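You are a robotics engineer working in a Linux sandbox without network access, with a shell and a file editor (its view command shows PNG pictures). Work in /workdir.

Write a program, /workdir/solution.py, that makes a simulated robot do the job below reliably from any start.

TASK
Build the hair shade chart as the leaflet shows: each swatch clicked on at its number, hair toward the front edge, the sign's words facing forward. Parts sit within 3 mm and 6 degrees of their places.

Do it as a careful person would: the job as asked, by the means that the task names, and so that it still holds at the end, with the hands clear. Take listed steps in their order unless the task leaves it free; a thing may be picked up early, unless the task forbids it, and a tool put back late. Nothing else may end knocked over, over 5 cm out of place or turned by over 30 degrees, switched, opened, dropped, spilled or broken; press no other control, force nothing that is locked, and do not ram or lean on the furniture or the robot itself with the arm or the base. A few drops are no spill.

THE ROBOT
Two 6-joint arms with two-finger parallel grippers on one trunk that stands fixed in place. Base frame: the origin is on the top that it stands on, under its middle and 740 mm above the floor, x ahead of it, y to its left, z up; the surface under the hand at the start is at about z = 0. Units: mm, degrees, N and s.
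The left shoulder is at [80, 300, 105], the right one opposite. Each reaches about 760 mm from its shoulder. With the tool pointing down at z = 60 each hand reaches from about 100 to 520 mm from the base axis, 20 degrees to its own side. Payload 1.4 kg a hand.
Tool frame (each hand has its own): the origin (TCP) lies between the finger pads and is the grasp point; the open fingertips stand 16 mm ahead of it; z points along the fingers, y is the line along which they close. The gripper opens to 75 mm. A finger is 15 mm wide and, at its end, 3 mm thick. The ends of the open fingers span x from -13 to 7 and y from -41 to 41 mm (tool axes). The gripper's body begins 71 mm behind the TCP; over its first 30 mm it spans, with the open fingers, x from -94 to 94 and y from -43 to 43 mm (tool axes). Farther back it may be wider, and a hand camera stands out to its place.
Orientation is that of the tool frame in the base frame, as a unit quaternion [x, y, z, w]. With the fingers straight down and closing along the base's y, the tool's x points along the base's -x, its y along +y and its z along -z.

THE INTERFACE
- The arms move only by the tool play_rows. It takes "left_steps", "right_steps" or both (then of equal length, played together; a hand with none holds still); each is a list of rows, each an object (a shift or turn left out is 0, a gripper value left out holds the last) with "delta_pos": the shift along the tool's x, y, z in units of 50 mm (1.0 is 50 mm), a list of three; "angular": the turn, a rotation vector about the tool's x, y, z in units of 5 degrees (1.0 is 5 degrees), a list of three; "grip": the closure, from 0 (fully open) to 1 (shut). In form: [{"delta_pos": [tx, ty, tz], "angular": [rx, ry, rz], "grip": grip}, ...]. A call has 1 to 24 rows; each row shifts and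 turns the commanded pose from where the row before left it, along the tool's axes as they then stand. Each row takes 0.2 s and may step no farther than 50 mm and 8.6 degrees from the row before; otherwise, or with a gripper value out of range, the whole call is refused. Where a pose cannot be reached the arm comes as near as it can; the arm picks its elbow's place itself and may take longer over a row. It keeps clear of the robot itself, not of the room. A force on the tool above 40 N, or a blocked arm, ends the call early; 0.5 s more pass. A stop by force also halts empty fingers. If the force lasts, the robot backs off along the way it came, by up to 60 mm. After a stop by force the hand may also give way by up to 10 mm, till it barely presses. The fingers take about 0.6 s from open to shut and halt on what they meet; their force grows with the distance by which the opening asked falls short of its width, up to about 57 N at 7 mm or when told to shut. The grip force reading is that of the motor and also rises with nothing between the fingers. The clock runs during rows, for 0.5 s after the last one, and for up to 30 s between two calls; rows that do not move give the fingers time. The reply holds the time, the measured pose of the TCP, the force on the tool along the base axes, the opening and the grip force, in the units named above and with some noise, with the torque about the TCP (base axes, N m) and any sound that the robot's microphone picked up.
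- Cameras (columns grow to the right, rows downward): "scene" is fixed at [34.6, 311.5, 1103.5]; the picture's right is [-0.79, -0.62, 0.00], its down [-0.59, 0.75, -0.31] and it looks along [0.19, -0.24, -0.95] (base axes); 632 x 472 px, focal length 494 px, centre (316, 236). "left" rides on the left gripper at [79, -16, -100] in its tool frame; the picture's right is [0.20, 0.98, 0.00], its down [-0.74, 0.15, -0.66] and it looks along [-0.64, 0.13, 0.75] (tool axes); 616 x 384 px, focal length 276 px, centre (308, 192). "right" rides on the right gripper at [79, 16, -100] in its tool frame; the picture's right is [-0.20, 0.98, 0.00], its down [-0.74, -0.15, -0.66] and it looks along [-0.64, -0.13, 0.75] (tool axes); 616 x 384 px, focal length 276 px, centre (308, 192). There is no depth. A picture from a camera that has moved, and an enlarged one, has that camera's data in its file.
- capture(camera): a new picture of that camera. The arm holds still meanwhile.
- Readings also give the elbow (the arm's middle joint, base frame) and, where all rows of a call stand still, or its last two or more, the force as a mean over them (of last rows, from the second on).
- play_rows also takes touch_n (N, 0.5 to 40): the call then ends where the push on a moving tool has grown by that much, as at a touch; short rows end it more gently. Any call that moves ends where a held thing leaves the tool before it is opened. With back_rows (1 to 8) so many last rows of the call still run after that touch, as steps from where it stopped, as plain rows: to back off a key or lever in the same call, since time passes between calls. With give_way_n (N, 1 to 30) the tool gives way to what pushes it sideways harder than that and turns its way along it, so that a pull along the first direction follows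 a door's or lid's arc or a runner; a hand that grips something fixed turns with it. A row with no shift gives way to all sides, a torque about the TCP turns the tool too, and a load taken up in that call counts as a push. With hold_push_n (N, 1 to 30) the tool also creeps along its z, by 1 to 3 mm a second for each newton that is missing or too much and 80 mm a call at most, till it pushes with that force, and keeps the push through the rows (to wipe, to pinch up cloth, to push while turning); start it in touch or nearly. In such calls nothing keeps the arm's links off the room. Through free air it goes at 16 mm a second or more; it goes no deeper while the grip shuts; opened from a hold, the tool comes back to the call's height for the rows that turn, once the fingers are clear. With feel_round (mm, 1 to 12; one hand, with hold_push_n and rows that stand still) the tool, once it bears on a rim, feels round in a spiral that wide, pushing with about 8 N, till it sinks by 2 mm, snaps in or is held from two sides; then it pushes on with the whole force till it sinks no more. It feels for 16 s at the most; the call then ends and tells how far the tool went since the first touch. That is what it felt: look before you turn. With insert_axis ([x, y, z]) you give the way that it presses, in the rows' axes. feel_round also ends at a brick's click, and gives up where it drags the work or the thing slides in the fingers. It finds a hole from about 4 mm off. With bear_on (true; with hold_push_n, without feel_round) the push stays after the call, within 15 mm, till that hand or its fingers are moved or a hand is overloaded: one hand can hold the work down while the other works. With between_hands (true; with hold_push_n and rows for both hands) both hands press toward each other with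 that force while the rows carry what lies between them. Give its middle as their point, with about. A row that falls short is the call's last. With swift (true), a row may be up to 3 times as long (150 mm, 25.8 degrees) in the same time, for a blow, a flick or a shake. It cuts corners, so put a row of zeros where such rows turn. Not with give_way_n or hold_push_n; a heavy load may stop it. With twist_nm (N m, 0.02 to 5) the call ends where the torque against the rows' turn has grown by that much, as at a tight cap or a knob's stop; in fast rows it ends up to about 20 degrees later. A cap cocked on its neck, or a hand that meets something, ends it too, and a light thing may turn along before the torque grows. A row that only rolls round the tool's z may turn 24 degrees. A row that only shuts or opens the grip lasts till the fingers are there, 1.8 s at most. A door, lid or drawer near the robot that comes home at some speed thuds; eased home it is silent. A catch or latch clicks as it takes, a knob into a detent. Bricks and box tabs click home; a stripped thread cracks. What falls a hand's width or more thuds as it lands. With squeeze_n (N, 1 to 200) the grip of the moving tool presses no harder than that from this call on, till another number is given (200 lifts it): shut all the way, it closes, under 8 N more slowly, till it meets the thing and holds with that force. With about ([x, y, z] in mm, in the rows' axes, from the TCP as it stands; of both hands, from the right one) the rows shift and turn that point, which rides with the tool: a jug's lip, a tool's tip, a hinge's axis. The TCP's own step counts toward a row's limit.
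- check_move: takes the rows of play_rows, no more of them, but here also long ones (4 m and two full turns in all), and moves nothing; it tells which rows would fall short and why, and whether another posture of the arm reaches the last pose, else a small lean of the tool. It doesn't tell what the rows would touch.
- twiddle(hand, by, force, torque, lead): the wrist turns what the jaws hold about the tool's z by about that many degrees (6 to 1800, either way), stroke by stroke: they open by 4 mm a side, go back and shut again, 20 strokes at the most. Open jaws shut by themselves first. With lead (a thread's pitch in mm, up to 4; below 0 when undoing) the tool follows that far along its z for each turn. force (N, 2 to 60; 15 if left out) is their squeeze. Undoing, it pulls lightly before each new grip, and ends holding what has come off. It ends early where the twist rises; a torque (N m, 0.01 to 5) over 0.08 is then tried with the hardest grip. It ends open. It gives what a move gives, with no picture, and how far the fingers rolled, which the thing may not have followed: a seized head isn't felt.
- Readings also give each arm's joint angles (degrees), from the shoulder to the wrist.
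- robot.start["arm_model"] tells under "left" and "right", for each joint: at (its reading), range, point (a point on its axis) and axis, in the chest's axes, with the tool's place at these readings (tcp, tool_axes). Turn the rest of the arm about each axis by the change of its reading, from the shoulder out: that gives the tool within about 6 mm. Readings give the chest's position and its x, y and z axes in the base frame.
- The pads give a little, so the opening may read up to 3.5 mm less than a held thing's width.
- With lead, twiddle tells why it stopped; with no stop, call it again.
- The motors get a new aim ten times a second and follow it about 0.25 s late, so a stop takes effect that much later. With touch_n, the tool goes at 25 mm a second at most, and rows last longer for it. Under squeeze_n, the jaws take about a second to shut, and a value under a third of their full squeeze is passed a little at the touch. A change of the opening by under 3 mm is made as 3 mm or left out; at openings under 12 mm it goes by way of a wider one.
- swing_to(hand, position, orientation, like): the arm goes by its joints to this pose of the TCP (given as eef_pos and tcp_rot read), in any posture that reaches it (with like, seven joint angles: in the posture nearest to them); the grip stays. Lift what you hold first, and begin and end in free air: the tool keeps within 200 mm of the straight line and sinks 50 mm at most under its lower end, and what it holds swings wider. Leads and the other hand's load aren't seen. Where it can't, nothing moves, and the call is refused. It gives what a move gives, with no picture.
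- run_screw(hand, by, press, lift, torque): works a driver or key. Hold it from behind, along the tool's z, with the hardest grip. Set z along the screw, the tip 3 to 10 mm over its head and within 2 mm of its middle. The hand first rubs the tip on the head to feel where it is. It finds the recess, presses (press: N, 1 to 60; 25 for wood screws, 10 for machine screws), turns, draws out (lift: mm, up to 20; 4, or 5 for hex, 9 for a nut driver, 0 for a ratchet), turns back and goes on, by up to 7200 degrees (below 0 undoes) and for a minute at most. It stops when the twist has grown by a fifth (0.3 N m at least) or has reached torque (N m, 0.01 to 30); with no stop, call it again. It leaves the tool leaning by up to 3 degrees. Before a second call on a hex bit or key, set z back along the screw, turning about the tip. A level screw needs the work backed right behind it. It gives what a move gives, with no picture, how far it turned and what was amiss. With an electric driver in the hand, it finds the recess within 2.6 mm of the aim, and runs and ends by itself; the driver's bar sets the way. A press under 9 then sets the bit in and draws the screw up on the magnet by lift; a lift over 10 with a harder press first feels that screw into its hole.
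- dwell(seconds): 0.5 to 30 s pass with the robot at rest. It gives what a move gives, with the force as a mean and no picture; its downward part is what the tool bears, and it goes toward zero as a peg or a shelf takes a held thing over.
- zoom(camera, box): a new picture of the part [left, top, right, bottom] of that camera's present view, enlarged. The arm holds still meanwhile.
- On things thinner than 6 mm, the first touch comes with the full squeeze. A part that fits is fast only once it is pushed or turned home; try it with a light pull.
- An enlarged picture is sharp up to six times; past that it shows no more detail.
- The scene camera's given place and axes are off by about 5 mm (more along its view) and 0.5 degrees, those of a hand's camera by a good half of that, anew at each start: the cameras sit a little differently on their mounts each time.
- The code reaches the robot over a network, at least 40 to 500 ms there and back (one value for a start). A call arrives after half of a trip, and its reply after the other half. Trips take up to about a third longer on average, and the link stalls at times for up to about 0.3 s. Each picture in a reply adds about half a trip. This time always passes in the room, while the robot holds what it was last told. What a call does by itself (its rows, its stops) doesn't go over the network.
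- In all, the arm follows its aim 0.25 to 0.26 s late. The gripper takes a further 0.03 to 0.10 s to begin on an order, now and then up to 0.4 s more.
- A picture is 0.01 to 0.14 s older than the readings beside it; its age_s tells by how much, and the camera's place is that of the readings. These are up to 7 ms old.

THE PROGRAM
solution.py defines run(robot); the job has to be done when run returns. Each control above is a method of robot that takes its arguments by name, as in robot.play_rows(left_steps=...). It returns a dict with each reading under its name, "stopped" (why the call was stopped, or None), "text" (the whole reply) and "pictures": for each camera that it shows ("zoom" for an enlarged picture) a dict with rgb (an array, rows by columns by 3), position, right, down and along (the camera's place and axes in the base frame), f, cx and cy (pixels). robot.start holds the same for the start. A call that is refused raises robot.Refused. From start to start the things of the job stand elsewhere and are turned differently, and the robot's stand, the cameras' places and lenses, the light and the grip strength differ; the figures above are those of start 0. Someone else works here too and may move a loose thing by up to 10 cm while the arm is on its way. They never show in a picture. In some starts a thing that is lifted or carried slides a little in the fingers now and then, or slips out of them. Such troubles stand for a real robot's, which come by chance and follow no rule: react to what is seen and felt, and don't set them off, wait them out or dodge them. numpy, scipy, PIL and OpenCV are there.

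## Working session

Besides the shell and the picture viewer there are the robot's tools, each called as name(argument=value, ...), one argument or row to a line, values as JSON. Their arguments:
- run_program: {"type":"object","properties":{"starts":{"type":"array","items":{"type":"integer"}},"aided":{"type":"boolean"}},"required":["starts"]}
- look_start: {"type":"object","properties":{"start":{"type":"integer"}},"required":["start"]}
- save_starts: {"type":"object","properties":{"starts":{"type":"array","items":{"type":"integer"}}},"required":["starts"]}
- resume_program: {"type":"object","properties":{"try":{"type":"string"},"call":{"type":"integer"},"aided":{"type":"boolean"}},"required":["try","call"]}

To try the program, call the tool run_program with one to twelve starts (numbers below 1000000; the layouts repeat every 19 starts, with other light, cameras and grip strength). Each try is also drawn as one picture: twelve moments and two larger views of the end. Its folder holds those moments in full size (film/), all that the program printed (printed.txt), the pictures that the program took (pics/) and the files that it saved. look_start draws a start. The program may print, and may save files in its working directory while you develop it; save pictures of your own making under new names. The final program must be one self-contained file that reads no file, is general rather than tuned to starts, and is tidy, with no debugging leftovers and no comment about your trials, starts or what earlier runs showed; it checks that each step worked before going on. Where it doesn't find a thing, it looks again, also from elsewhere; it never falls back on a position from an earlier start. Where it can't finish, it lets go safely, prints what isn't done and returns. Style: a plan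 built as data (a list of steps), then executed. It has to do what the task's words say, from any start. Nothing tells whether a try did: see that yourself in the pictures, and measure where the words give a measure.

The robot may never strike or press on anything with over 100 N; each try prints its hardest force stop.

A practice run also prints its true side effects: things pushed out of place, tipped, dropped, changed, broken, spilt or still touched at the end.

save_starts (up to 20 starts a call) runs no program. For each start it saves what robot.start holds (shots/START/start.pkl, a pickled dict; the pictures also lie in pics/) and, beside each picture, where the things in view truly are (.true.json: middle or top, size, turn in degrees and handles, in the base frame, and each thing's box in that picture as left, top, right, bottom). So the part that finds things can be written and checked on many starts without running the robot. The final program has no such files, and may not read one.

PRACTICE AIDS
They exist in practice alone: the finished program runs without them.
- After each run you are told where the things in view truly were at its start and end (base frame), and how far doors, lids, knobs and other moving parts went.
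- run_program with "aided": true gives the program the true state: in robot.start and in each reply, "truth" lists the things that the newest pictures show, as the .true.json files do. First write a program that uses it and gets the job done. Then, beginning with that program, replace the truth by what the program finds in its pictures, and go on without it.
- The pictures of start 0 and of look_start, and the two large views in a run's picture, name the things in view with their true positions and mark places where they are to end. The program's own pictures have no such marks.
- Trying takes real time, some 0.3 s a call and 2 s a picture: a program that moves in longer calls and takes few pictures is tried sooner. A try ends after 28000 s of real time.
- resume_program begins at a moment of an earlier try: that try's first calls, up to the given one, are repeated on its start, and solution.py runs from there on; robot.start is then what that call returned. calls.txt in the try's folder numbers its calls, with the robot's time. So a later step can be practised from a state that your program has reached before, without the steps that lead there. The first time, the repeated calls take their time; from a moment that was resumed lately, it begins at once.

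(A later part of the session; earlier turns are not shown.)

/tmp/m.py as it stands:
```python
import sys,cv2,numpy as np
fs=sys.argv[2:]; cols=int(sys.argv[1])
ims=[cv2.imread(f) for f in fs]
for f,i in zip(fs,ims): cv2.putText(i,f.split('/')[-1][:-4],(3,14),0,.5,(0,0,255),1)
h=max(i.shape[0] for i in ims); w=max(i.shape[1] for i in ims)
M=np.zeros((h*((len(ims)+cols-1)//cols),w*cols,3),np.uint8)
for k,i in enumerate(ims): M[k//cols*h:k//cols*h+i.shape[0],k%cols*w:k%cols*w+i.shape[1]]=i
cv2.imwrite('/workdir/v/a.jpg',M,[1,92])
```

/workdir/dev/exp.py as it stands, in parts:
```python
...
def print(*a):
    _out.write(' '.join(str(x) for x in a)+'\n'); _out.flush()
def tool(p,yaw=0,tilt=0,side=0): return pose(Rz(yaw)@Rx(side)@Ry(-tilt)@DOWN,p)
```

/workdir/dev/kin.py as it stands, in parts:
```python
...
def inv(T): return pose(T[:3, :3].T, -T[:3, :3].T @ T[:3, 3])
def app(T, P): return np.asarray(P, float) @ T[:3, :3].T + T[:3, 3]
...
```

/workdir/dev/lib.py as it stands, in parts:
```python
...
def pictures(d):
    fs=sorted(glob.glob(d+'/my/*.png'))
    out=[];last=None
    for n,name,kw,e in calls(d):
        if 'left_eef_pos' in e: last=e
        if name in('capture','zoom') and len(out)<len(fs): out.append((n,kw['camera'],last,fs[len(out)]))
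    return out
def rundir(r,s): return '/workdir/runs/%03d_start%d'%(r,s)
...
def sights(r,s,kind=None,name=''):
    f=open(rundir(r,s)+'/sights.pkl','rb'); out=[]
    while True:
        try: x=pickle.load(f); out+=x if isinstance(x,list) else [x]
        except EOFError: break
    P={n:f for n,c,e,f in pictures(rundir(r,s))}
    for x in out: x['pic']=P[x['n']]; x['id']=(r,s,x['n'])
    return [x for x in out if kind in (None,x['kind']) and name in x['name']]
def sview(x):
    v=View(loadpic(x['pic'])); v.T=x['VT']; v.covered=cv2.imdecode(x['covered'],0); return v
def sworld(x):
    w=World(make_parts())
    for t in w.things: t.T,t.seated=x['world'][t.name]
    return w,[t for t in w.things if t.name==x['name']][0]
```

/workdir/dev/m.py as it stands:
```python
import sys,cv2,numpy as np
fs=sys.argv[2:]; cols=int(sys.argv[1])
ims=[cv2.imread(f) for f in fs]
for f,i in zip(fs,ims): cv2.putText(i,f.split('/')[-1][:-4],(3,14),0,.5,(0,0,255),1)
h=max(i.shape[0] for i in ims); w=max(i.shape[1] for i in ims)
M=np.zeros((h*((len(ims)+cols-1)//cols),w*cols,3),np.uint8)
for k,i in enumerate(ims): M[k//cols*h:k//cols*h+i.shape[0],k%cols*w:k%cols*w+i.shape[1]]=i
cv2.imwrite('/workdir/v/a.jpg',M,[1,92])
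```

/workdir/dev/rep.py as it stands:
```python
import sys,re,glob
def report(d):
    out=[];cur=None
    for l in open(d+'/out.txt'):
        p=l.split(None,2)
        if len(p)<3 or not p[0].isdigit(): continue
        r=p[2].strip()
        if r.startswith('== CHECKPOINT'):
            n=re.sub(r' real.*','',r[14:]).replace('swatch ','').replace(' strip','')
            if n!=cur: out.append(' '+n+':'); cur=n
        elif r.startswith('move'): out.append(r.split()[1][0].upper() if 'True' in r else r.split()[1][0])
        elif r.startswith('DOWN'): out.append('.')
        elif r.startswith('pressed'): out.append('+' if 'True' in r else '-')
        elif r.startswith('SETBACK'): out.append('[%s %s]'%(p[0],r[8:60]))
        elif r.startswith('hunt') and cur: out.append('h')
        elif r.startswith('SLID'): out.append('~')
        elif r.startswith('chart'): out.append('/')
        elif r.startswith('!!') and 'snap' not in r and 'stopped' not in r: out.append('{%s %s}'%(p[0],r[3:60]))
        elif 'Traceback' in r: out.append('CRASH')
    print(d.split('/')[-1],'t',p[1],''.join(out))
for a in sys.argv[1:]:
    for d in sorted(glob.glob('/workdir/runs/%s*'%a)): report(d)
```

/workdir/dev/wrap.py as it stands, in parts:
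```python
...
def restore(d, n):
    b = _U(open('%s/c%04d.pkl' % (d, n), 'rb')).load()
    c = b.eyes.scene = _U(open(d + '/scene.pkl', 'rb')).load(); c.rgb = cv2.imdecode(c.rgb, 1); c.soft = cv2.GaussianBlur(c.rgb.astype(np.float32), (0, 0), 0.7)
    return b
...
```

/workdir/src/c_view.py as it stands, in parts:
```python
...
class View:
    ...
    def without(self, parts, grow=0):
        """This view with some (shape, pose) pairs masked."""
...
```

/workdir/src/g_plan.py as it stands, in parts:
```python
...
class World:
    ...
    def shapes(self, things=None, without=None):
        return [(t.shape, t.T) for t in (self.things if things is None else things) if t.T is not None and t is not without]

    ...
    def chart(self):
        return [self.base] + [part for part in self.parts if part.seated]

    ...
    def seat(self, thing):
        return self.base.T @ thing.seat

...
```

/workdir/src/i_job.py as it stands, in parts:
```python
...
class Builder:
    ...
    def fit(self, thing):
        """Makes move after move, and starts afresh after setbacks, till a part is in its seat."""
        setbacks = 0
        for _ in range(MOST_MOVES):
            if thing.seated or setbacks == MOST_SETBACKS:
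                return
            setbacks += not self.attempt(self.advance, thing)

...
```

```bash
cd /workdir; python dev/rep.py 022; for s in 90 91; do echo == $s; awk '/CHECKPOINT sign/{f=1} f' runs/022_start$s/out.txt | grep -v "confirm\|settle" | cut -c1-170 | head -$((s==90?22:120)); done
```

```text
022_start88 t 1148  natural:L. warm:L. fashion:L./ 1.0:R.+ 4.0:R.+ 7.0:rR.+ 10.0:R.+/ 5.6:R.+ 6.4:R.....[317 the hand is held up]/rR.+ 8.3:R.+ 9.5:R.+/ V2:rR.+ B1:R.+ T3:R.+ S1:R.+/ left post:R. right post:R./ sign:R.../ end:
022_start90 t 1372  natural:L. warm:L. fashion:L./ 1.0:R..+ 4.0:R. 7.0:R..+ 10.0:R.+/ 5.6:R.+ 6.4:R[254 the arm fell short]/rR.+ 8.3:rR.+ 9.5:R.+/ V2:R.+ B1:R.+ T3:R.+ S1:R.+/ left post:R. right post:rrRR./ sign:R[577 stopped in row 6 (right hand): the held thing left t]/h[597 no hand can take it]/h[615 no hand can take it]/h[633 no hand can take it]/[651 no hand can take it]/[669 no hand can take it]/[687 no hand can take it]/[705 no hand can take it]/ end:
022_start91 t 1742  natural:L. warm:L. fashion:L./ 1.0:rL.+ 4.0:R.+ 7.0:R.+ 10.0:R.+/ 5.6:R.+ 6.4:R.+ 8.3:R.+ 9.5:R[296 the fingers missed it]/hR./ V2:rR.+ B1:R.+ T3:R.+ S1:R.+/ left post:rL. right post:R./ sign:R..............[624 it does not go in]/h[647 no hand can take it]/[664 no hand can take it]/[681 no hand can take it]/[698 no hand can take it]/[715 no hand can take it]/[732 no hand can take it]/[749 no hand can take it]/ end:
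022_start92 t 1067  natural:L. warm:L. fashion:L./ 1.0:R..+ 4.0:R.+ 7.0:rR.+ 10.0:R.+/hh 5.6:R.+ 6.4:rR..+ 8.3:R.+ 9.5:R.+/ V2:rR.+ B1:R. T3:R. S1:R.+/ left post:rrLL. right post:R./ sign:R.../ end:
022_start93 t 1561  natural:L. warm:L. fashion:L./ 1.0:rL.+ 4.0:R..+ 7.0:R.+ 10.0:R.+/ 5.6:R.+ 6.4:rR.+ 8.3:R.+ 9.5:R.+/ V2:rR.+ B1:R.+ T3:R.+ S1:R.+/ left post:rL. right post:rh[492 no hand can take it]/hrh[510 no hand can take it]/hrh[529 no hand can take it]/hrh[548 no hand can take it]/hrh[567 no hand can take it]/[583 no hand can take it]/[600 no hand can take it]/[617 no hand can take it]/ end:
022_start94 t 1297  natural:L. warm:L. fashion:L./ 1.0:rL.+ 4.0:R....+ 7.0:R.+ 10.0:R.+/ 5.6:R.+ 6.4:rR..+ 8.3:R.+ 9.5:R..+/ V2:rhR.+ B1:R.+ T3:R.+ S1:R.+/ left post:rL. right post:R./ sign:R..../ end:
== 90
567 1043 == CHECKPOINT sign real 2005 cpu 127 rss 548
567 1043  move right 0.51 True  [475.26 11.44 32. ] -1 0 grip [ 0. 0.61 -0.79] [ 0. 0. 52.]
570 1049   look right False [-2.84 1.06 0.36 -0.31 -0.08 0.56] sigma [1.86 1.82 1.79 0.46 0.46 0.48] 0.6 2582
570 1049   lying sign [ 0.72 0.78 -0.19 1.16 -1.38 0.38] [0.36 0.86 0. ]
573 1057   width 2.7
577 1061    !! {'stopped': 'stopped in row 6 (right hand): the held thing left the tool; the commanded pose is now the measured one'}
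577 1061 SETBACK stopped in row 6 (right hand): the held thing left the tool; the commanded pose is now the measured one
580 1064 == CHECKPOINT sign real 2040 cpu 129 rss 548
595 1079   chart [-0. -0.01 0. -0. -0. -0.01] 0.66 3385
595 1079   hunt sign [532.88 167.07 2. ] 0 90 [0.25 0.97 0. 0.02]
597 1098 SETBACK no hand can take it
599 1110 == CHECKPOINT sign real 2117 cpu 149 rss 562
613 1122   chart [-0. -0. 0. -0. -0. -0.] 0.66 3385
613 1122   hunt sign [496.44 4.39 15.66] 179 23 [0.4 0.87 0. 0.14]
615 1142 SETBACK no hand can take it
617 1154 == CHECKPOINT sign real 2192 cpu 170 rss 569
631 1165   chart [ 0. 0. 0. -0. -0. 0.] 0.66 3385
631 1165   hunt sign [496.47 4.27 15.63] -179 23 [0.41 0.9 0. 0.08]
633 1185 SETBACK no hand can take it
649 1209   chart [-0. -0. 0. -0. -0. 0.] 0.66 3385
651 1223 == CHECKPOINT sign real 2301 cpu 196 rss 665
651 1223 SETBACK no hand can take it
== 91
530 1175 == CHECKPOINT sign real 2117 cpu 124 rss 519
530 1175  move right 1.35 True  [473.53 47.76 32. ] 2 0 grip [ 0. 0.61 -0.79] [ 0. 0. 52.]
533 1182   look right False [-0.04 1.27 -1.62 -0.26 0.56 0.21] sigma [2.09 2.01 1.88 0.49 0.49 0.49] 0.54 2575
533 1182   lying sign [ 0.74 0.42 -0.52 0.95 -1.13 0.28] [0.33 0.85 0. ]
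535 1188   width 2.6
540 1196   look right True [ 0.78 0.91 -2.47 0.16 -0.21 0.24] sigma [1.81 1.8 1.78 0.41 0.41 0.42] 0.64 383
540 1196   in hand sign [-1.23 -0.48 0.37 -0.38 0.41 -0.3 ] [0.39 0.67 0. ]
543 1201   look right True [ 1.89 -0.04 -1.87 0.38 -0.39 0.27] sigma [1.42 1.38 1.5 0.36 0.36 0.35] 0.64 494
543 1201   in hand sign [-2.14 -0.4 0.66 -0.3 0.33 -0.27] [0.41 0.64 0. ]
544 1201   aim [0. 0.] [[-2.19 -0.73 -2.99]]
545 1206   aim [0. 0.] [[-2.14 -2.55 -4.3 ]]
546 1209   aim [0. 0.] [[-1.34 -0.81 -4.3 ]]
547 1212   aim [0. 0.] [[-1.8 -2.04 -3.42]]
549 1218   DOWN [[ 0.57 1.2 52.32]] [-2. -0.8 1. ]
551 1221   look right True [ 1.48 0.8 -0.62 0.06 -0.21 0.08] sigma [1.29 1.25 1.4 0.34 0.34 0.32] 0.65 434
551 1221   in hand sign [-2.26 -0.42 0.71 -0.3 0.69 -0.3 ] [0.41 0.64 0. ]
552 1221   aim [0. 0.] [[ 0.51 -1.23 2.42]]
553 1226   aim [0. 0.] [[-0.56 -0.28 -0.08]]
554 1229   aim [0. 0.] [[-0.08 -0.3 -1.99]]
555 1232   DOWN [[ 1.63 2.52 53.19]] [-0.3 -0.1 3. ]
557 1235   look right True [ 0.75 0.7 -1. 0.32 -0.28 0.03] sigma [1.25 1.21 1.33 0.33 0.33 0.3 ] 0.65 480
557 1235   in hand sign [-2.06 -0.39 0.55 -0.28 0.88 -0.28] [0.42 0.62 0. ]
557 1235   slid? sign [-2.35 -0.57 1.27 -0.47 0.83 -0.24] [0.42 0.65 0. ]
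558 1235   aim [0. 0.9] [[-0.39 -1.61 -2.11]]
559 1240   aim [0. 0.9] [[ 1.47 -0.39 2.43]]
560 1242   aim [0. 0.9] [[ 0.14 -0.14 -0.68]]
561 1246   DOWN [[-0.27 2.43 52.9 ]] [-0.8 -0.3 0.4]
563 1249   look right True [ 0.76 0.6 -0.88 0.12 -0.25 0.11] sigma [1.2 1.16 1.29 0.32 0.32 0.29] 0.66 415
563 1249   in hand sign [-1.11 -0.52 0.15 -0.39 0.97 -0.31] [0.39 0.64 0. ]
564 1249   aim [-0. -0.9] [[ 0.27 -2.19 1.34]]
565 1253   aim [-0. -0.9] [[-0.1 -0.2 -0.65]]
566 1256   DOWN [[ 1.74 2.16 52.7 ]] [0.3 0.4 1.4]
568 1259   look right True [ 0.99 0.09 -1.1 0.18 -0.27 0.13] sigma [1.18 1.13 1.25 0.31 0.32 0.29] 0.64 419
568 1259   in hand sign [-2.31 -0.4 0.65 -0.32 0.97 -0.29] [0.4 0.64 0. ]
569 1259   aim [0. 0.45] [[ 1.42 1.67 -1.93]]
570 1264   aim [0. 0.45] [[-1.32 0.03 -0.15]]
571 1267   aim [0. 0.45] [[ 1.06 -1.8 1.08]]
572 1270   aim [0. 0.45] [[-1.48 -1.02 -0.44]]
574 1276   DOWN [[ 0.58 2.23 52.8 ]] [ 0.4 -0.4 2.2]
576 1278   look right True [ 0.15 1.16 -0.55 0.12 -0.41 0.03] sigma [1.16 1.11 1.22 0.3 0.31 0.28] 0.64 433
576 1278   in hand sign [-2.33 -0.4 0.67 -0.35 1.15 -0.3 ] [0.41 0.66 0. ]
577 1278   aim [-0. -0.45] [[-0.83 -0.42 -0.52]]
578 1283   aim [-0. -0.45] [[ 0.65 -0.09 2.29]]
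579 1286   aim [-0. -0.45] [[-1.02 -1.09 -3.46]]
580 1289   aim [-0. -0.45] [[-1.35 -0.14 1.24]]
582 1295   DOWN [[-0.39 1.85 52.98]] [0.1 0.1 1.1]
584 1298   look right True [ 0.93 -0.08 -0.93 0.17 -0.25 0.23] sigma [1.15 1.11 1.2 0.3 0.31 0.28] 0.65 405
584 1298   in hand sign [-2.22 -0.42 0.64 -0.31 1.36 -0.29] [0.4 0.66 0. ]
585 1298   aim [0. 1.8] [[-1.38 -0.03 0.32]]
586 1302   aim [0. 1.8] [[-0.82 -0.25 -2.57]]
587 1305   aim [0. 1.8] [[ 0.68 -0.22 3.74]]
588 1308   aim [0. 1.8] [[-0.23 0.02 0.37]]
589 1311   DOWN [[-2.43 2.01 53.05]] [-0.3 -1.1 -1.1]
591 1315   look right True [ 1.31 -0.47 -0.97 0.29 -0.21 0.21] sigma [1.13 1.08 1.18 0.3 0.3 0.27] 0.64 421
591 1315   in hand sign [-2.37 -0.41 0.63 -0.33 1.37 -0.29] [0.41 0.63 0. ]
592 1315   aim [-0. -1.8] [[-1.11 0.01 -2.91]]
593 1319   aim [-0. -1.8] [[ 0.41 -0.79 -0.99]]
594 1323   DOWN [[ 2.55 2.17 53.17]] [-0.7 -0.7 0.9]
596 1326   look right True [ 0.58 1.1 -0.24 0.01 -0.2 0.12] sigma [1.11 1.07 1.16 0.29 0.3 0.27] 0.66 394
596 1326   in hand sign [-2.35 -0.42 0.66 -0.33 1.43 -0.31] [0.4 0.65 0. ]
597 1326   aim [0. 1.35] [[ 1.85 -0.17 2.16]]
598 1331   aim [0. 1.35] [[ 0.33 -1.17 0.72]]
599 1334   DOWN [[-0.72 2.52 53.49]] [-0.8 0.8 0.5]
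601 1337   look right True [ 1.06 0.23 -0.56 0.16 -0.13 0.1 ] sigma [1.1 1.06 1.15 0.29 0.29 0.26] 0.65 394
601 1337   in hand sign [-2.34 -0.4 0.59 -0.35 1.48 -0.3 ] [0.4 0.65 0. ]
602 1337   aim [-0. -1.35] [[-0.76 0.14 0.96]]
603 1342   aim [-0. -1.35] [[-0.46 0.11 -1.18]]
604 1345   DOWN [[ 2.19 2.07 53.39]] [-0.5 0.3 -0.4]
606 1348   look right True [ 0.42 0.68 -0.51 0.15 -0.24 0.12] sigma [1.1 1.06 1.13 0.29 0.29 0.26] 0.64 410
606 1348   in hand sign [-0.29 -0.66 -0.5 -0.58 1.53 -0.27] [0.38 0.67 0. ]
607 1348   aim [0. 2.7] [[ 0.05 -3.7 -0.08]]
608 1353   aim [0. 2.7] [[0.56 0.25 2.06]]
609 1356   aim [0. 2.7] [[-0.05 -0.01 -0.34]]
610 1359   DOWN [[-1.45 2.33 52.57]] [-1. 0.5 -0.6]
612 1362   look right True [ 0.01 -1.06 -1.56 0.3 -0.16 0.04] sigma [1.09 1.04 1.13 0.28 0.29 0.26] 0.65 373
612 1362   in hand sign [-2.38 -0.44 0.59 -0.32 1.64 -0.3 ] [0.4 0.65 0. ]
613 1362   aim [-0. -2.7] [[-1.53 2.01 3. ]]
614 1367   aim [-0. -2.7] [[-0.28 -0.27 -0.71]]
615 1370   DOWN [[ 2.12 3.05 51.94]] [-1.9 -0.8 0.3]
617 1374   look right True [ 1.27 -0.09 -0.89 0.12 -0.13 0.15] sigma [1.08 1.04 1.11 0.28 0.29 0.26] 0.64 387
617 1374   in hand sign [-2.38 -0.42 0.63 -0.34 1.81 -0.28] [0.4 0.68 0. ]
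618 1374   aim [0. 3.6] [[0.34 0.09 2.34]]
619 1379   DOWN [[-4.26 3.07 52.86]] [-0.4 -0.1 1.8]
621 1382   look right True [ 1.1 0.07 -0.36 0.17 -0.12 0.12] sigma [1.07 1.03 1.1 0.28 0.28 0.26] 0.64 415
621 1382   in hand sign [-1.65 -0.54 0.23 -0.41 1.9 -0.31] [0.4 0.64 0. ]
622 1382   aim [-0. -3.6] [[ 0. -1.46 0.08]]
623 1387   aim [-0. -3.6] [[-0.03 -0.81 -2.23]]
624 1390   DOWN [[ 5.31 3.12 53.34]] [-1. 0. 0.4]
624 1390 SETBACK it does not go in
631 1405 == CHECKPOINT sign real 2587 cpu 131 rss 519
645 1421   chart [ 0.01 0.01 0. -0. -0. 0.01] 0.7 3123
645 1421   hunt sign [ 516.3 -281.13 7.03] 169 94 [0.53 0.81 0. 0.14]
647 1442 SETBACK no hand can take it
649 1455 == CHECKPOINT sign real 2662 cpu 148 rss 519
662 1466   chart [-0. 0. 0. -0. -0. 0.] 0.7 3123
664 1484 SETBACK no hand can take it
666 1497 == CHECKPOINT sign real 2722 cpu 162 rss 555
679 1509   chart [ 0. -0. 0. -0. -0. -0.] 0.7 3123
681 1527 SETBACK no hand can take it
696 1551   chart [-0.01 0. 0. -0. -0. 0. ] 0.7 3123
698 1570 == CHECKPOINT sign real 2819 cpu 179 rss 557
698 1570 SETBACK no hand can take it
700 1583 == CHECKPOINT sign real 2843 cpu 190 rss 557
713 1595   chart [ 0.01 -0. 0. -0. -0. 0. ] 0.7 3123
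715 1612 SETBACK no hand can take it
717 1626 == CHECKPOINT sign real 2903 cpu 204 rss 557
730 1638   chart [ 0. 0. 0. -0. -0. 0.] 0.7 3123
732 1656 SETBACK no hand can take it
734 1669 == CHECKPOINT sign real 2968 cpu 218 rss 557
747 1681   chart [-0. 0. 0. -0. -0. -0.] 0.7 3123
749 1699 SETBACK no hand can take it
764 1723   chart [-0. -0. 0. -0. -0. 0.] 0.7 3123
766 1742 == CHECKPOINT end real 3074 cpu 236 rss 557
```

View /workdir/runs/022_start93/film.png

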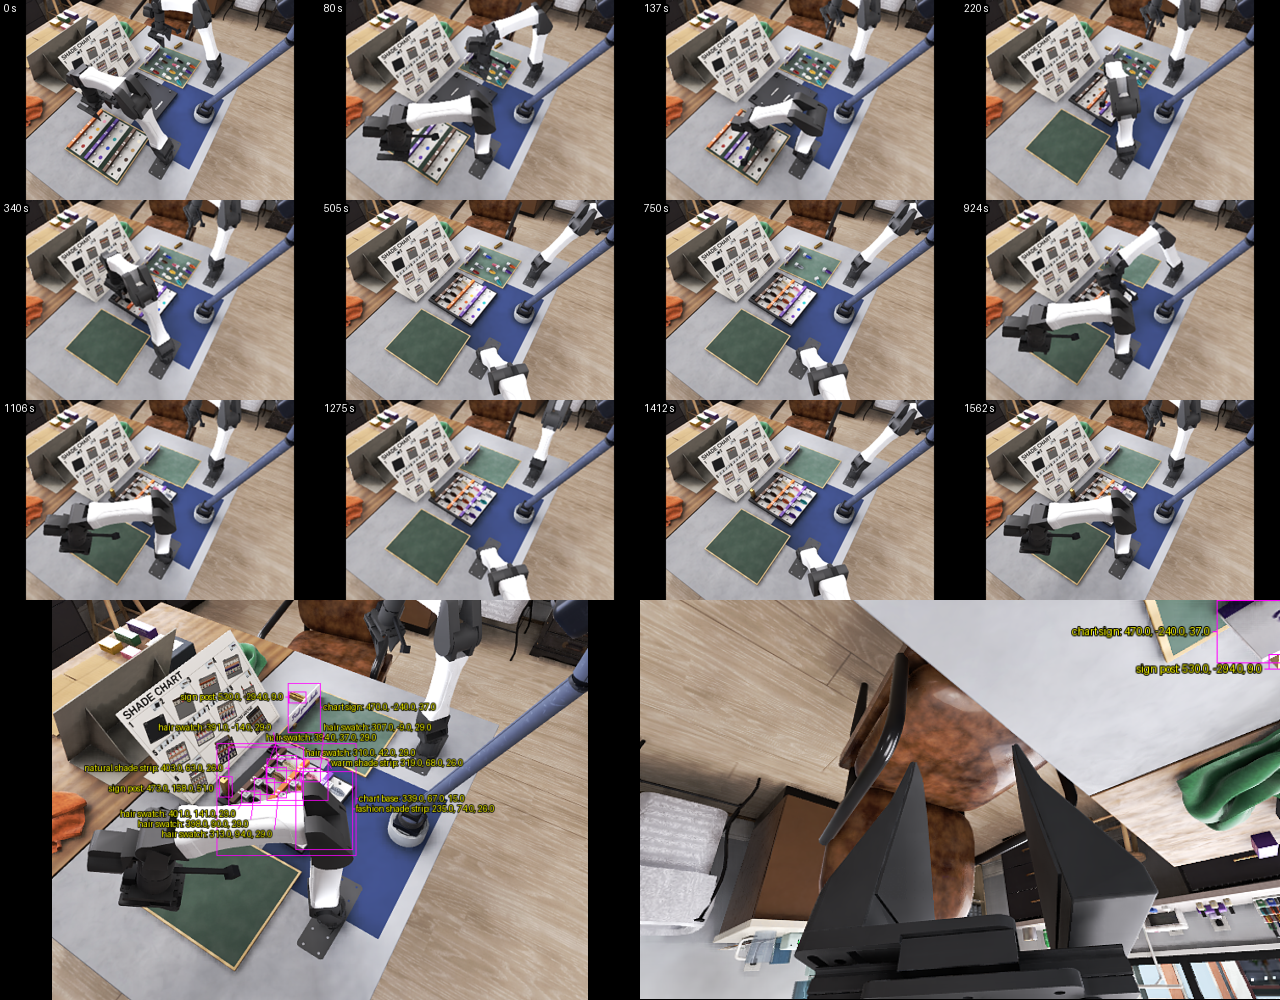

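```bash
cd /workdir && awk '/CHECKPOINT right post/{f=1} f' runs/022_start93/out.txt | grep -v "confirm sw\|settle\|strip\|tray" | cut -c1-170 | head -24; ls runs/022_start91/my | awk -F_ '$1>530 && $1<560' | grep png; python dev/m.py 2 runs/022_start91/s0533_lying.jpg runs/022_start91/s0543_held.jpg runs/022_start91/s0563_held.jpg runs/022_start91/my/0563_right.png
```

```text
489 1086 == CHECKPOINT right post real 1969 cpu 115 rss 510
489 1086  move right 3.37 False  [ 332.08 -269.53 14.9 ] 170 90 grip [0. 0.97 0.26] [ 0. 0. 40.]
492 1109   look right False [ 2.19 3.48 -3.81 -0.12 0.37 -0.67] sigma [1.66 1.76 1.54 0.41 0.41 0.4 ] 0.54 295
492 1109   lying right post [ 0.98 -6.02 -1.69 -4.41 -0.3 3.13] [0.85 0.66 0.35]
492 1109   hunt right post [ 568.58 -293.49 8.23] 166 90 [0.78 0.9 0.35 0.25]
492 1109 == CHECKPOINT right post real 2010 cpu 132 rss 510
492 1109 SETBACK no hand can take it
492 1109 == CHECKPOINT right post real 2023 cpu 145 rss 510
505 1140   chart [-0.02 -0.03 0. 0. -0. -0.01] 0.7 2980
505 1140   confirm left post [ 0.74 -0.81 -0. -0. -0. 1.25] [0.73 0.8 0.35]
505 1140   confirm right post [1.54 0.76 0. 0. 0. 1.3 ] [0.66 0.64 0. ]
505 1140   confirm sign [ 0. 0.01 -0. 0. -0. -0. ] [0.79 0.56 0.53]
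505 1140   hunt right post [ 499.53 -290.58 9. ] 0 90 [0.69 0.93 0.35 0.3 ]
507 1160  move right 3.47 False  [ 332.08 -269.53 14.9 ] 170 90 grip [0. 0.99 0.13] [ 0. 0. 40.]
510 1176   look right False [-0.09 -0.82 -0.35 0.01 0.27 -0.16] sigma [1.29 1.32 1.28 0.39 0.36 0.35] 0.5 301
510 1176   lying right post [ 2.8 -3.03 -4.71 8.4 -1.49 -0.06] [0.88 0.86 0.35]
510 1176   hunt right post [ 502.59 -293.15 3.64] -80 89 [0.87 0.89 0.35 0.19]
510 1176 == CHECKPOINT right post real 2129 cpu 167 rss 510
510 1176 SETBACK no hand can take it
511 1195 == CHECKPOINT right post real 2161 cpu 180 rss 510
524 1209   chart [-0. -0. 0. 0. -0. 0.] 0.7 2980
524 1209   confirm left post [ 0.75 -0.82 -0. -0. -0. 1.29] [0.73 0.79 0.35]
524 1209   confirm right post [ 0.29 -2.23 0. -0. 0. 1.07] [0.67 0.61 0. ]
524 1209   confirm sign [ 0. 0. -0. 0. -0. -0.01] [0.79 0.56 0.53]
0533_right.png
0536_right.png
0537_zoom.png
0540_right.png
0541_zoom.png
0543_right.png
0544_zoom.png
0551_right.png
0552_zoom.png
0557_right.png
0558_zoom.png
```

View /workdir/v/a.jpg

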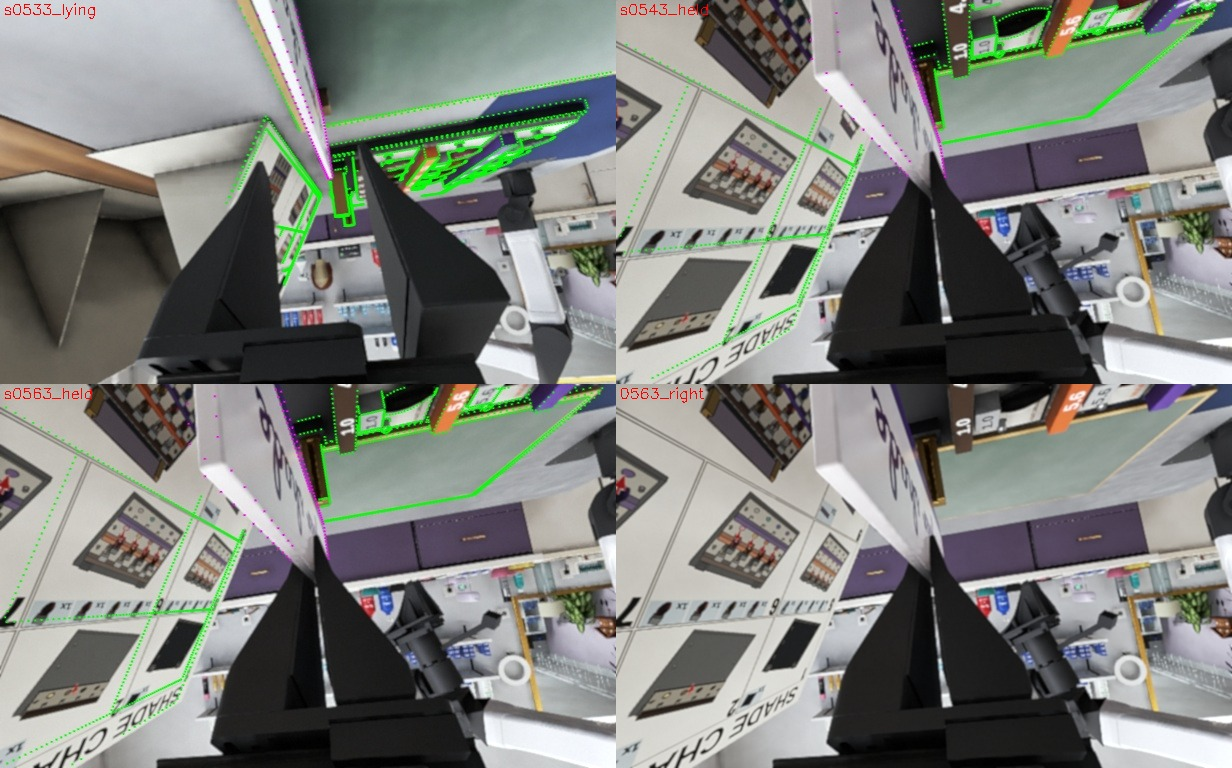

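```bash
cd /workdir && cat > dev/t1.py <<'EOF'
exec(open('/workdir/dev/lib.py').read())
for s in (91,88,92,94):
    d=rundir(22,s); X=sights(22,s,'held','sign'); n0=max(int(os.path.basename(f)[1:5]) for f in glob.glob(d+'/c0*.pkl') if int(os.path.basename(f)[1:5])<X[0]['n'])
    b=restore(d,n0); arm=b.arms[1]; E={n:e for n,c,e,f in pictures(d)}
    print(s,[l.strip()[-60:] for l in open(d+'/out.txt') if ' move ' in l][-1])
    for x in X[:3]+X[-1:]:
        w,t=sworld(x); v=sview(x); b.link.state=E[x['n']]; prior=arm.correction.tool(arm.q)
        c=lambda T:app(inv(w.seat(t))@T@x['first'],(0,-96,0))
        vv=v.without([(t.shape,x['tool']@x['first'])],3); out=[]
        for L in (w.chart(),w.chart()+[w.leaflet]+w.trays):
            f=fit([vv],w.shapes(L),x['tool'],(6,6,6,2,2,2),[],2000,6); out+=[c(inv(f.move)@x['tool']),round(f.score,2),np.sqrt(np.diag(f.cov))[:3]]
        print(x['n'],'prior',c(prior),'used',c(x['tool']),*out)
EOF
python dev/t1.py; python dev/m.py 2 runs/022_start91/my/0536_right.png runs/022_start91/my/0564_zoom.png $(ls runs/022_start88/s*held.jpg | tail -2 | head -1) $(ls runs/022_start94/s*held.jpg | tail -3 | head -1)
```

```text
91   [473.53 47.76 32. ] 2 0 grip [ 0. 0.61 -0.79] [ 0. 0. 52.]
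540 prior [ -2.57 -97.13  68.84] used [ -1.22 -95.    67.65] [ -0.29 -93.86  67.8 ] 0.65 [0.78 0.61 0.79] [ -0.59 -98.15  67.43] 0.49 [0.12 0.15 0.12]
543 prior [ -4.18 -98.99  53.32] used [ -3.24 -96.34  53.04] [ -1.79 -94.47  53.46] 0.65 [0.54 0.43 0.66] [ -2.98 -99.11  52.81] 0.48 [0.11 0.15 0.11]
551 prior [ -1.81 -98.97  57.54] used [ -0.62 -96.67  57.8 ] [  0.34 -95.67  58.51] 0.65 [0.73 0.53 0.7 ] [ -1.28 -99.01  54.1 ] 0.48 [0.12 0.16 0.12]
621 prior [  1.03 -97.78  53.25] used [  2.28 -94.82  53.57] [  3.42 -93.34  54.51] 0.66 [0.76 0.54 0.71] [  2.5  -97.93  52.46] 0.47 [0.11 0.15 0.12]
88   [460.21 4.27 32. ] -1 0 grip [ 0. 0.56 -0.83] [ 0. 0. 52.]
624 prior [  0.37 -97.04  71.91] used [  0.27 -97.69  70.42] [  0.08 -97.96  69.96] 0.76 [0.53 0.44 0.63] [ -0.04 -98.75  68.83] 0.58 [0.13 0.16 0.13]
627 prior [ -2.4  -96.7   55.35] used [ -2.61 -96.8   54.  ] [ -2.71 -96.92  53.71] 0.76 [0.4  0.28 0.5 ] [ -2.71 -97.8   53.84] 0.57 [0.11 0.12 0.12]
634 prior [ -0.45 -98.38  45.74] used [ -0.49 -98.69  44.54] [ -0.49 -98.7   44.42] 0.76 [0.31 0.21 0.43] [  -0.99 -102.41   45.38] 0.57 [0.11 0.13 0.13]
642 prior [ -0.44 -98.07  31.02] used [ -0.81 -98.01  30.  ] [ -0.77 -97.9   29.92] 0.77 [0.2  0.16 0.32] [  -1.36 -101.43   30.5 ] 0.58 [0.11 0.11 0.11]
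92 [466.38 4.84 32. ] -3 0 grip [ 0. 0.32 -0.95] [ 0. -40. 52.]
565 prior [ -1.52 -96.62  67.32] used [ -2.01 -98.23  67.45] [ -2.01 -98.23  67.46] 0.73 [0.24 0.15 0.26] [ -1.88 -97.87  67.64] 0.71 [0.14 0.12 0.1 ]
568 prior [ -0.99 -93.68  53.74] used [ -1.13 -95.64  53.77] [ -1.13 -95.66  53.76] 0.74 [0.23 0.13 0.24] [ -0.97 -95.28  53.79] 0.71 [0.13 0.11 0.1 ]
575 prior [ -0.72 -93.7   41.99] used [ -0.52 -95.5   41.56] [ -0.51 -95.51  41.5 ] 0.73 [0.23 0.12 0.23] [ -0.01 -94.78  43.17] 0.69 [0.13 0.11 0.1 ]
580 prior [  0.79 -94.28  33.59] used [ -0.12 -94.99  32.95] [ -0.08 -94.83  33.08] 0.72 [0.24 0.11 0.23] [  0.48 -93.66  34.86] 0.69 [0.12 0.09 0.09]
94 [475.06 70.16 32. ] 2 0 grip [ 0. 0.71 -0.71] [ 0. -10. 52.]
553 prior [ -1.74 -95.71  67.08] used [ -2.56 -94.38  65.75] [ -1.88 -93.15  65.64] 0.72 [0.89 0.78 0.96] [ -4.15 -98.45  66.34] 0.47 [0.13 0.16 0.13]
556 prior [ -2.15 -97.73  55.1 ] used [ -3.71 -95.59  53.91] [ -3.33 -94.98  53.88] 0.72 [0.66 0.56 0.79] [ -5.48 -99.09  53.77] 0.45 [0.12 0.16 0.12]
564 prior [  0.33 -96.87  58.16] used [ -0.98 -95.67  57.38] [ -0.92 -95.38  57.81] 0.72 [0.93 0.66 0.84] [ -2.76 -99.49  57.3 ] 0.47 [0.12 0.16 0.12]
572 prior [ -0.06 -96.55  33.08] used [ -0.08 -96.21  32.12] [  0.02 -96.17  32.16] 0.74 [0.3  0.2  0.44] [  -0.88 -100.26   33.1 ] 0.5 [0.09 0.13 0.11]
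```

View /workdir/v/a.jpg

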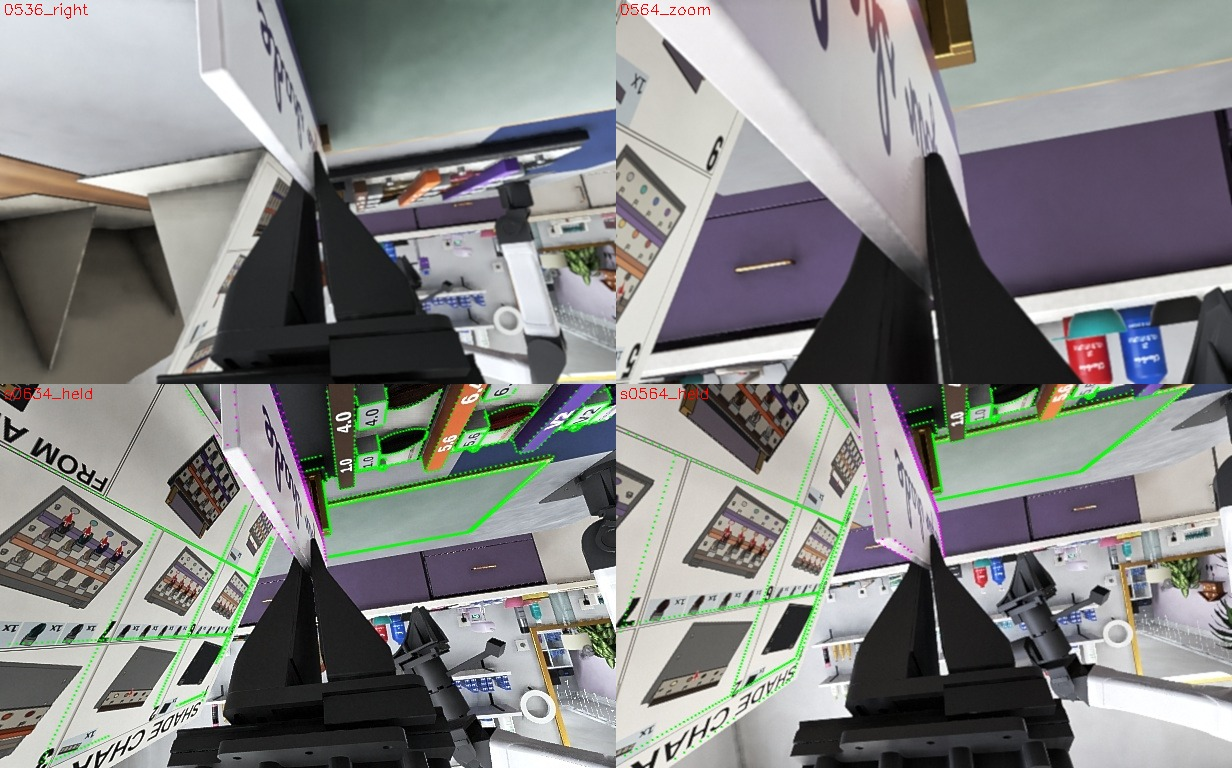

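```bash
cd /workdir && for d in runs/0{10,17,20,22}_*; do awk '/CHECKPOINT sign/{f=1} f' $d/out.txt | grep " move \|DOWN\|in hand\|RESULT" | head -12 | sed -e 's/^[0-9]* [0-9]* *//' -e 's/move \(.\).*True *\(\[[^]]*\]\).*grip/\1 \2/' -e 's/in hand sign \[ *\([^ ]*\) *[^ ]* *\([^ ]*\) *[^ ]* *\([^ ]*\).*/(\1 \2 \3)/' -e 's/DOWN \(\[\[.*\]\]\).*/\1/' -e 's/RESULT sign/=/' | tr '\n' ' ' | sed "s|^|${d#runs/} |" | cut -c1-420; echo; done
```

```text
010_start2 r [455.14 77.41 32. ] [ 0. 0.61 -0.79] [ 0. 0. 52.] (-1.41 0.04 0.52) (-1.41 0.12 0.54) [[ 0.92 1.14 43.08]] (-1.43 0.15 0.64) [[ 1.08 -1.53 44.71]] (-1.59 0.08 0.57) [[ 1.8 1.44 -0.21] [ 1.38 1.43 1.1 ]] = [ 2.69 0.53 -1.37 0.91 -1.35 0.34] 

010_start3 r [463.05 88.58 32. ] [ 0. 0.71 -0.71] [ 0. -10. 52.] (-3.33 -0.33 1.22) (-2.24 -0.1 0.89) [[ 0.18 1.67 45.62]] (-3.43 0.1 1.39) [[ 0.37 -1.83 45.9 ]] (-2.94 0.63 0.92) [[ 2.08 1.31 -0.15] [ 1.81 1.3 1.51]] = [ 2.93 0.72 -1.91 1.11 -1.2 0.56] 

010_start7 r [468.74 93.54 32. ] [ 0. 0.71 -0.71] [ 0. -10. 52.] (-2.24 0.18 0.47) (-2.64 0.39 0.4) [[ 1.21 3.62 53.14]] (-2.5 0.43 0.67) [[ 1.11 3.84 53.32]] (-2.39 0.17 0.74) [[ 1.33 2.51 49.63]] (-2.37 0.3 0.85) [[-0.43 -1.21 45.33]] (-2.49 0.34 0.81) [[1.55 2.3 0.25] [0.87 2.29 2.26]] 

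010_start9 r [432.01 96.35 32. ] [ 0. 0.61 -0.79] [ 0. 0. 52.] r [432.01 96.35 32. ] [ 0. 0.61 -0.79] [ 0. 0. 52.] (-1.66 0.16 0.64) (-1.59 0.01 0.59) [[-0.14 1.65 46.11]] (-1.52 -0.03 0.69) [[ 1.43 -3.21 46.74]] (-1.46 0.09 0.81) [[ 0.61 1.07 -1.12] [ 0.32 1.07 -0.21]] = [ 2.26 1.2 -2.73 2.02 -1.33 0.06] 

017_start32 r [453.81 15.83 32. ] [ 0. 0.56 -0.83] [ 0. 0. 52.] (1.26 0.57 -0.19) (1.22 0.65 -0.11) [[-0.44 1.91 46.51]] (1.33 0.27 0.07) [[-0.38 -2.28 43.03]] (0.86 -0.06 -0.25) [[ 1.27 2.32 -0.28] [ 0.87 2.3 2.74]] = [ 1.41 0.19 -0.34 0.31 -1.16 0.08] l [453.88 115.81 16. ] [ 0. -0.38 -0.92] [ 0. 0. 54.] r [453.89 -84.19 16. ] [ 0. -0.26 -0.97] [ 0. 0. 54.] 

017_start39 r [468.84 125.03 32. ] [ 0. 0.79 -0.61] [ 0. -30. 52.] (-2.17 -0.19 1.07) (-2.19 0.12 1.16) [[-0.74 1.52 39.55]] (-2.22 -0.11 1.36) [[ 1.44 -0.46 43.29]] (-1.86 -0.39 0.28) [[1.16 3.55 1.35] [0.41 3.47 4.66]] (1.54 0.15 0.13) [[ 1.08 1.91 -1.38] [ 0.82 1.89 0.31]] = [ 0.81 1.6 -0.34 0.36 -0.42 0.12] l [462.3 224.79 16. ] [ 0. -0.26 -0.97] [ 0. 0. 54.] 

017_start40 r [474.52 77.06 32. ] [ 0. 0.66 -0.75] [ 0. -10. 52.] (-2.2 0.77 0.09) (-2.35 0.86 0.07) [[-0.89 3.51 44.72]] (-2.46 0.96 0.06) [[-1.15 -0.63 44.03]] (-2.35 1.08 0.19) [[ 0.87 1.66 -0.21] [ 0.3 1.66 1.5 ]] = [ 1.83 0.22 -0.38 0.36 -1.44 0.14] l [475.19 177.01 16. ] [ 0. -0.5 -0.87] [ 0. 0. 54.] r [473.86 -22.99 16. ] [ 0. -0.38 -0.92] [ 0. 0. 54.] 

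017_start44 r [472.89 60.2 32. ] [ 0. 0.71 -0.71] [ 0. -10. 52.] (-0.15 0.1 0.19) (-0.23 0.17 0.26) [[-0.87 2.56 47.57]] (-0.56 0.06 0.25) [[-0.66 -0.73 43.99]] (-0.42 0.08 0.32) [[ 1.04 3.28 -1.4 ] [ 0.17 3.24 0.39]] = [ 2.08 1.86 -1.03 0.48 -1.83 -0.03] l [469.81 159.98 16. ] [ 0. -0.38 -0.92] [ 0. 0. 54.] r [476.19 -39.91 16. ] [ 0. -0.5 -0.87] [ 0. 0. 54.] 

017_start47 r [540.46 -36.78 32. ] [ 0. 0.71 -0.71] [ 0. -10. 52.] (-0.97 0.41 0.19) (-1.07 0.3 0.46) [[ 0.92 1.9 45.28]] (-1.32 0.32 0.44) [[-0.23 -1.42 46.18]] (-0.76 0.69 0.52) [[1.13 2.58 0.62] [0.38 2.61 2.9 ]] = [ 1.84 0.19 -0.56 0.43 -1.15 0.25] 

020_start76 r [469.14 72.77 32. ] [ 0. 0.71 -0.71] [ 0. -10. 52.] (-1.17 -0.04 -0.03) (-1.29 -0.09 0.28) [[ 0.2 3.32 53.67]] (-1.66 0.12 0.17) [[-0.1 2.8 50.61]] (-1.65 0.16 0.27) [[ 0.23 3.2 47.77]] (-1.69 0.1 0.34) [[ 1.43 -0.79 41.64]] (-1.21 -0.31 0.39) [[ 0.43 3.07 -0.09] [-0.07 3.04 2.5 ]] 

020_start80 move right 6.32 False [ 434. -280. 5.9] -20 0 grip [ 0. 0.32 -0.95] [ 0. 0. 52.] (-0.21 -0.29 0.26) r [474.53 77.89 32. ] [ 0. 0.71 -0.71] [ 0. -10. 52.] l [411.06 82.46 16. ] [ 0.26 0. -0.97] [13. 26. 12.5] l [327.25 88.18 16. ] [ 0. -0.13 -0.99] [32.1 0. 12.5] in hand warm strip [ 1.34 0.42 -0.41 0.11 0.49 -0.32] [0.52 0.79 0. ] in hand warm strip [ 1.43 0.42 -0.54 0.18 0.45 -0.34] [0.52 0.81 0. ] [[-0.

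020_start81 r [467.2 54.24 32. ] [ 0. 0.66 -0.75] [ 0. 0. 52.] (-1.03 0.53 0.4) (-1.03 0.58 0.38) [[-0.43 2.46 51.15]] (-1.05 0.45 0.36) [[ 0.51 3.58 50.96]] (-1.07 0.51 0.37) [[-0.9 2.49 45.15]] (-0.91 0.51 0.76) [[-0.38 -1.27 46.43]] (-1.11 0.48 0.62) [[ 2.29 2.69 -2.34] [ 1.84 2.68 0.32]] 

020_start84 r [469.99 41.7 32. ] [ 0. 0.66 -0.75] [ 0. 0. 52.] (-1.72 1.18 0.29) (-1.63 1.17 0.35) [[ 0.26 2.64 46.21]] (-1.54 0.98 0.75) [[ 0.81 -2.05 43.57]] (-1.68 1.06 0.7) [[ 0.99 1.99 -0.41] [ 0.65 2. 1.8 ]] = [ 1.83 0.28 -0.43 0.46 -1.07 0.04] 

020_start86 r [474.68 48.11 32. ] [ 0. 0.71 -0.71] [ 0. -10. 52.] (-1.35 0.98 -0.72) (-1.2 1.07 -0.58) [[-0.35 4.17 52.68]] (-1.28 1.13 -0.48) [[ 0.97 2.25 41.6 ]] (-1.27 1.1 -0.47) [[ 0.2 -0.53 42.98]] (-1.21 1.17 -0.45) [[ 0.7 1.5 -0.62] [ 0.8 1.49 1.02]] = [ 0.82 0.12 -0.62 0.19 -0.42 -0. ] 

020_start87 r [452.09 49.78 32. ] [ 0. 0.71 -0.71] [ 0. -10. 52.] (-2.87 0.69 0.76) (-1.97 0.36 0.99) [[ 0.5 1.53 44.85]] (-2.97 0.47 0.73) [[ 0.2 -1.47 43.97]] (-1.88 0.5 1.27) [[1.65 0.97 0.19] [1.24 0.94 1.05]] = [ 1.84 0.38 -0.67 0.56 -1.3 0.23] 

022_start88 r [460.21 4.27 32. ] [ 0. 0.56 -0.83] [ 0. 0. 52.] (-0.13 -0.22 -0.2) (0.01 -0.38 -0.12) [[-0.24 1.7 43.99]] (-2.31 0.5 0.18) [[-0.87 -1.78 41.42]] (-0.3 -0.03 -0.08) [[ 0.29 0.48 -2. ] [ 0.1 0.48 -1.03]] = [ 1.45 0.25 -0.5 0.4 -1.44 -0.12] 

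022_start90 r [475.26 11.44 32. ] [ 0. 0.61 -0.79] [ 0. 0. 52.] 

022_start91 r [473.53 47.76 32. ] [ 0. 0.61 -0.79] [ 0. 0. 52.] (-1.23 0.37 0.41) (-2.14 0.66 0.33) [[ 0.57 1.2 52.32]] (-2.26 0.71 0.69) [[ 1.63 2.52 53.19]] (-2.06 0.55 0.88) [[-0.27 2.43 52.9 ]] (-1.11 0.15 0.97) [[ 1.74 2.16 52.7 ]] (-2.31 0.65 0.97) [[ 0.58 2.23 52.8 ]] 

022_start92 r [466.38 4.84 32. ] [ 0. 0.32 -0.95] [ 0. -40. 52.] (-0.06 0.08 -0.22) (-0.02 0.03 -0.17) [[ 0.07 2.86 43.3 ]] (-0.07 0.09 -0.29) [[-0.4 -1.58 45.94]] (-0.06 0.08 -0.25) [[ 0.13 1.77 0.19] [-0.33 1.79 1.5 ]] = [ 0.51 0.01 -0.02 0.01 -0.21 -0.07] 


022_start94 r [475.06 70.16 32. ] [ 0. 0.71 -0.71] [ 0. -10. 52.] (-0.44 1.17 -0.07) (-0.34 1.07 0.09) [[ 0.27 3.23 52.26]] (-0.3 1.06 0.19) [[ 0.04 2.23 40.91]] (-0.28 0.84 0.26) [[ 1.08 -0.78 43.73]] (-0.77 1.18 0.11) [[ 1.59 1.91 -1.52] [ 1.35 1.89 0.29]] = [ 1.33 1.87 -0.74 0.55 -1.57 0.2 ] 
```

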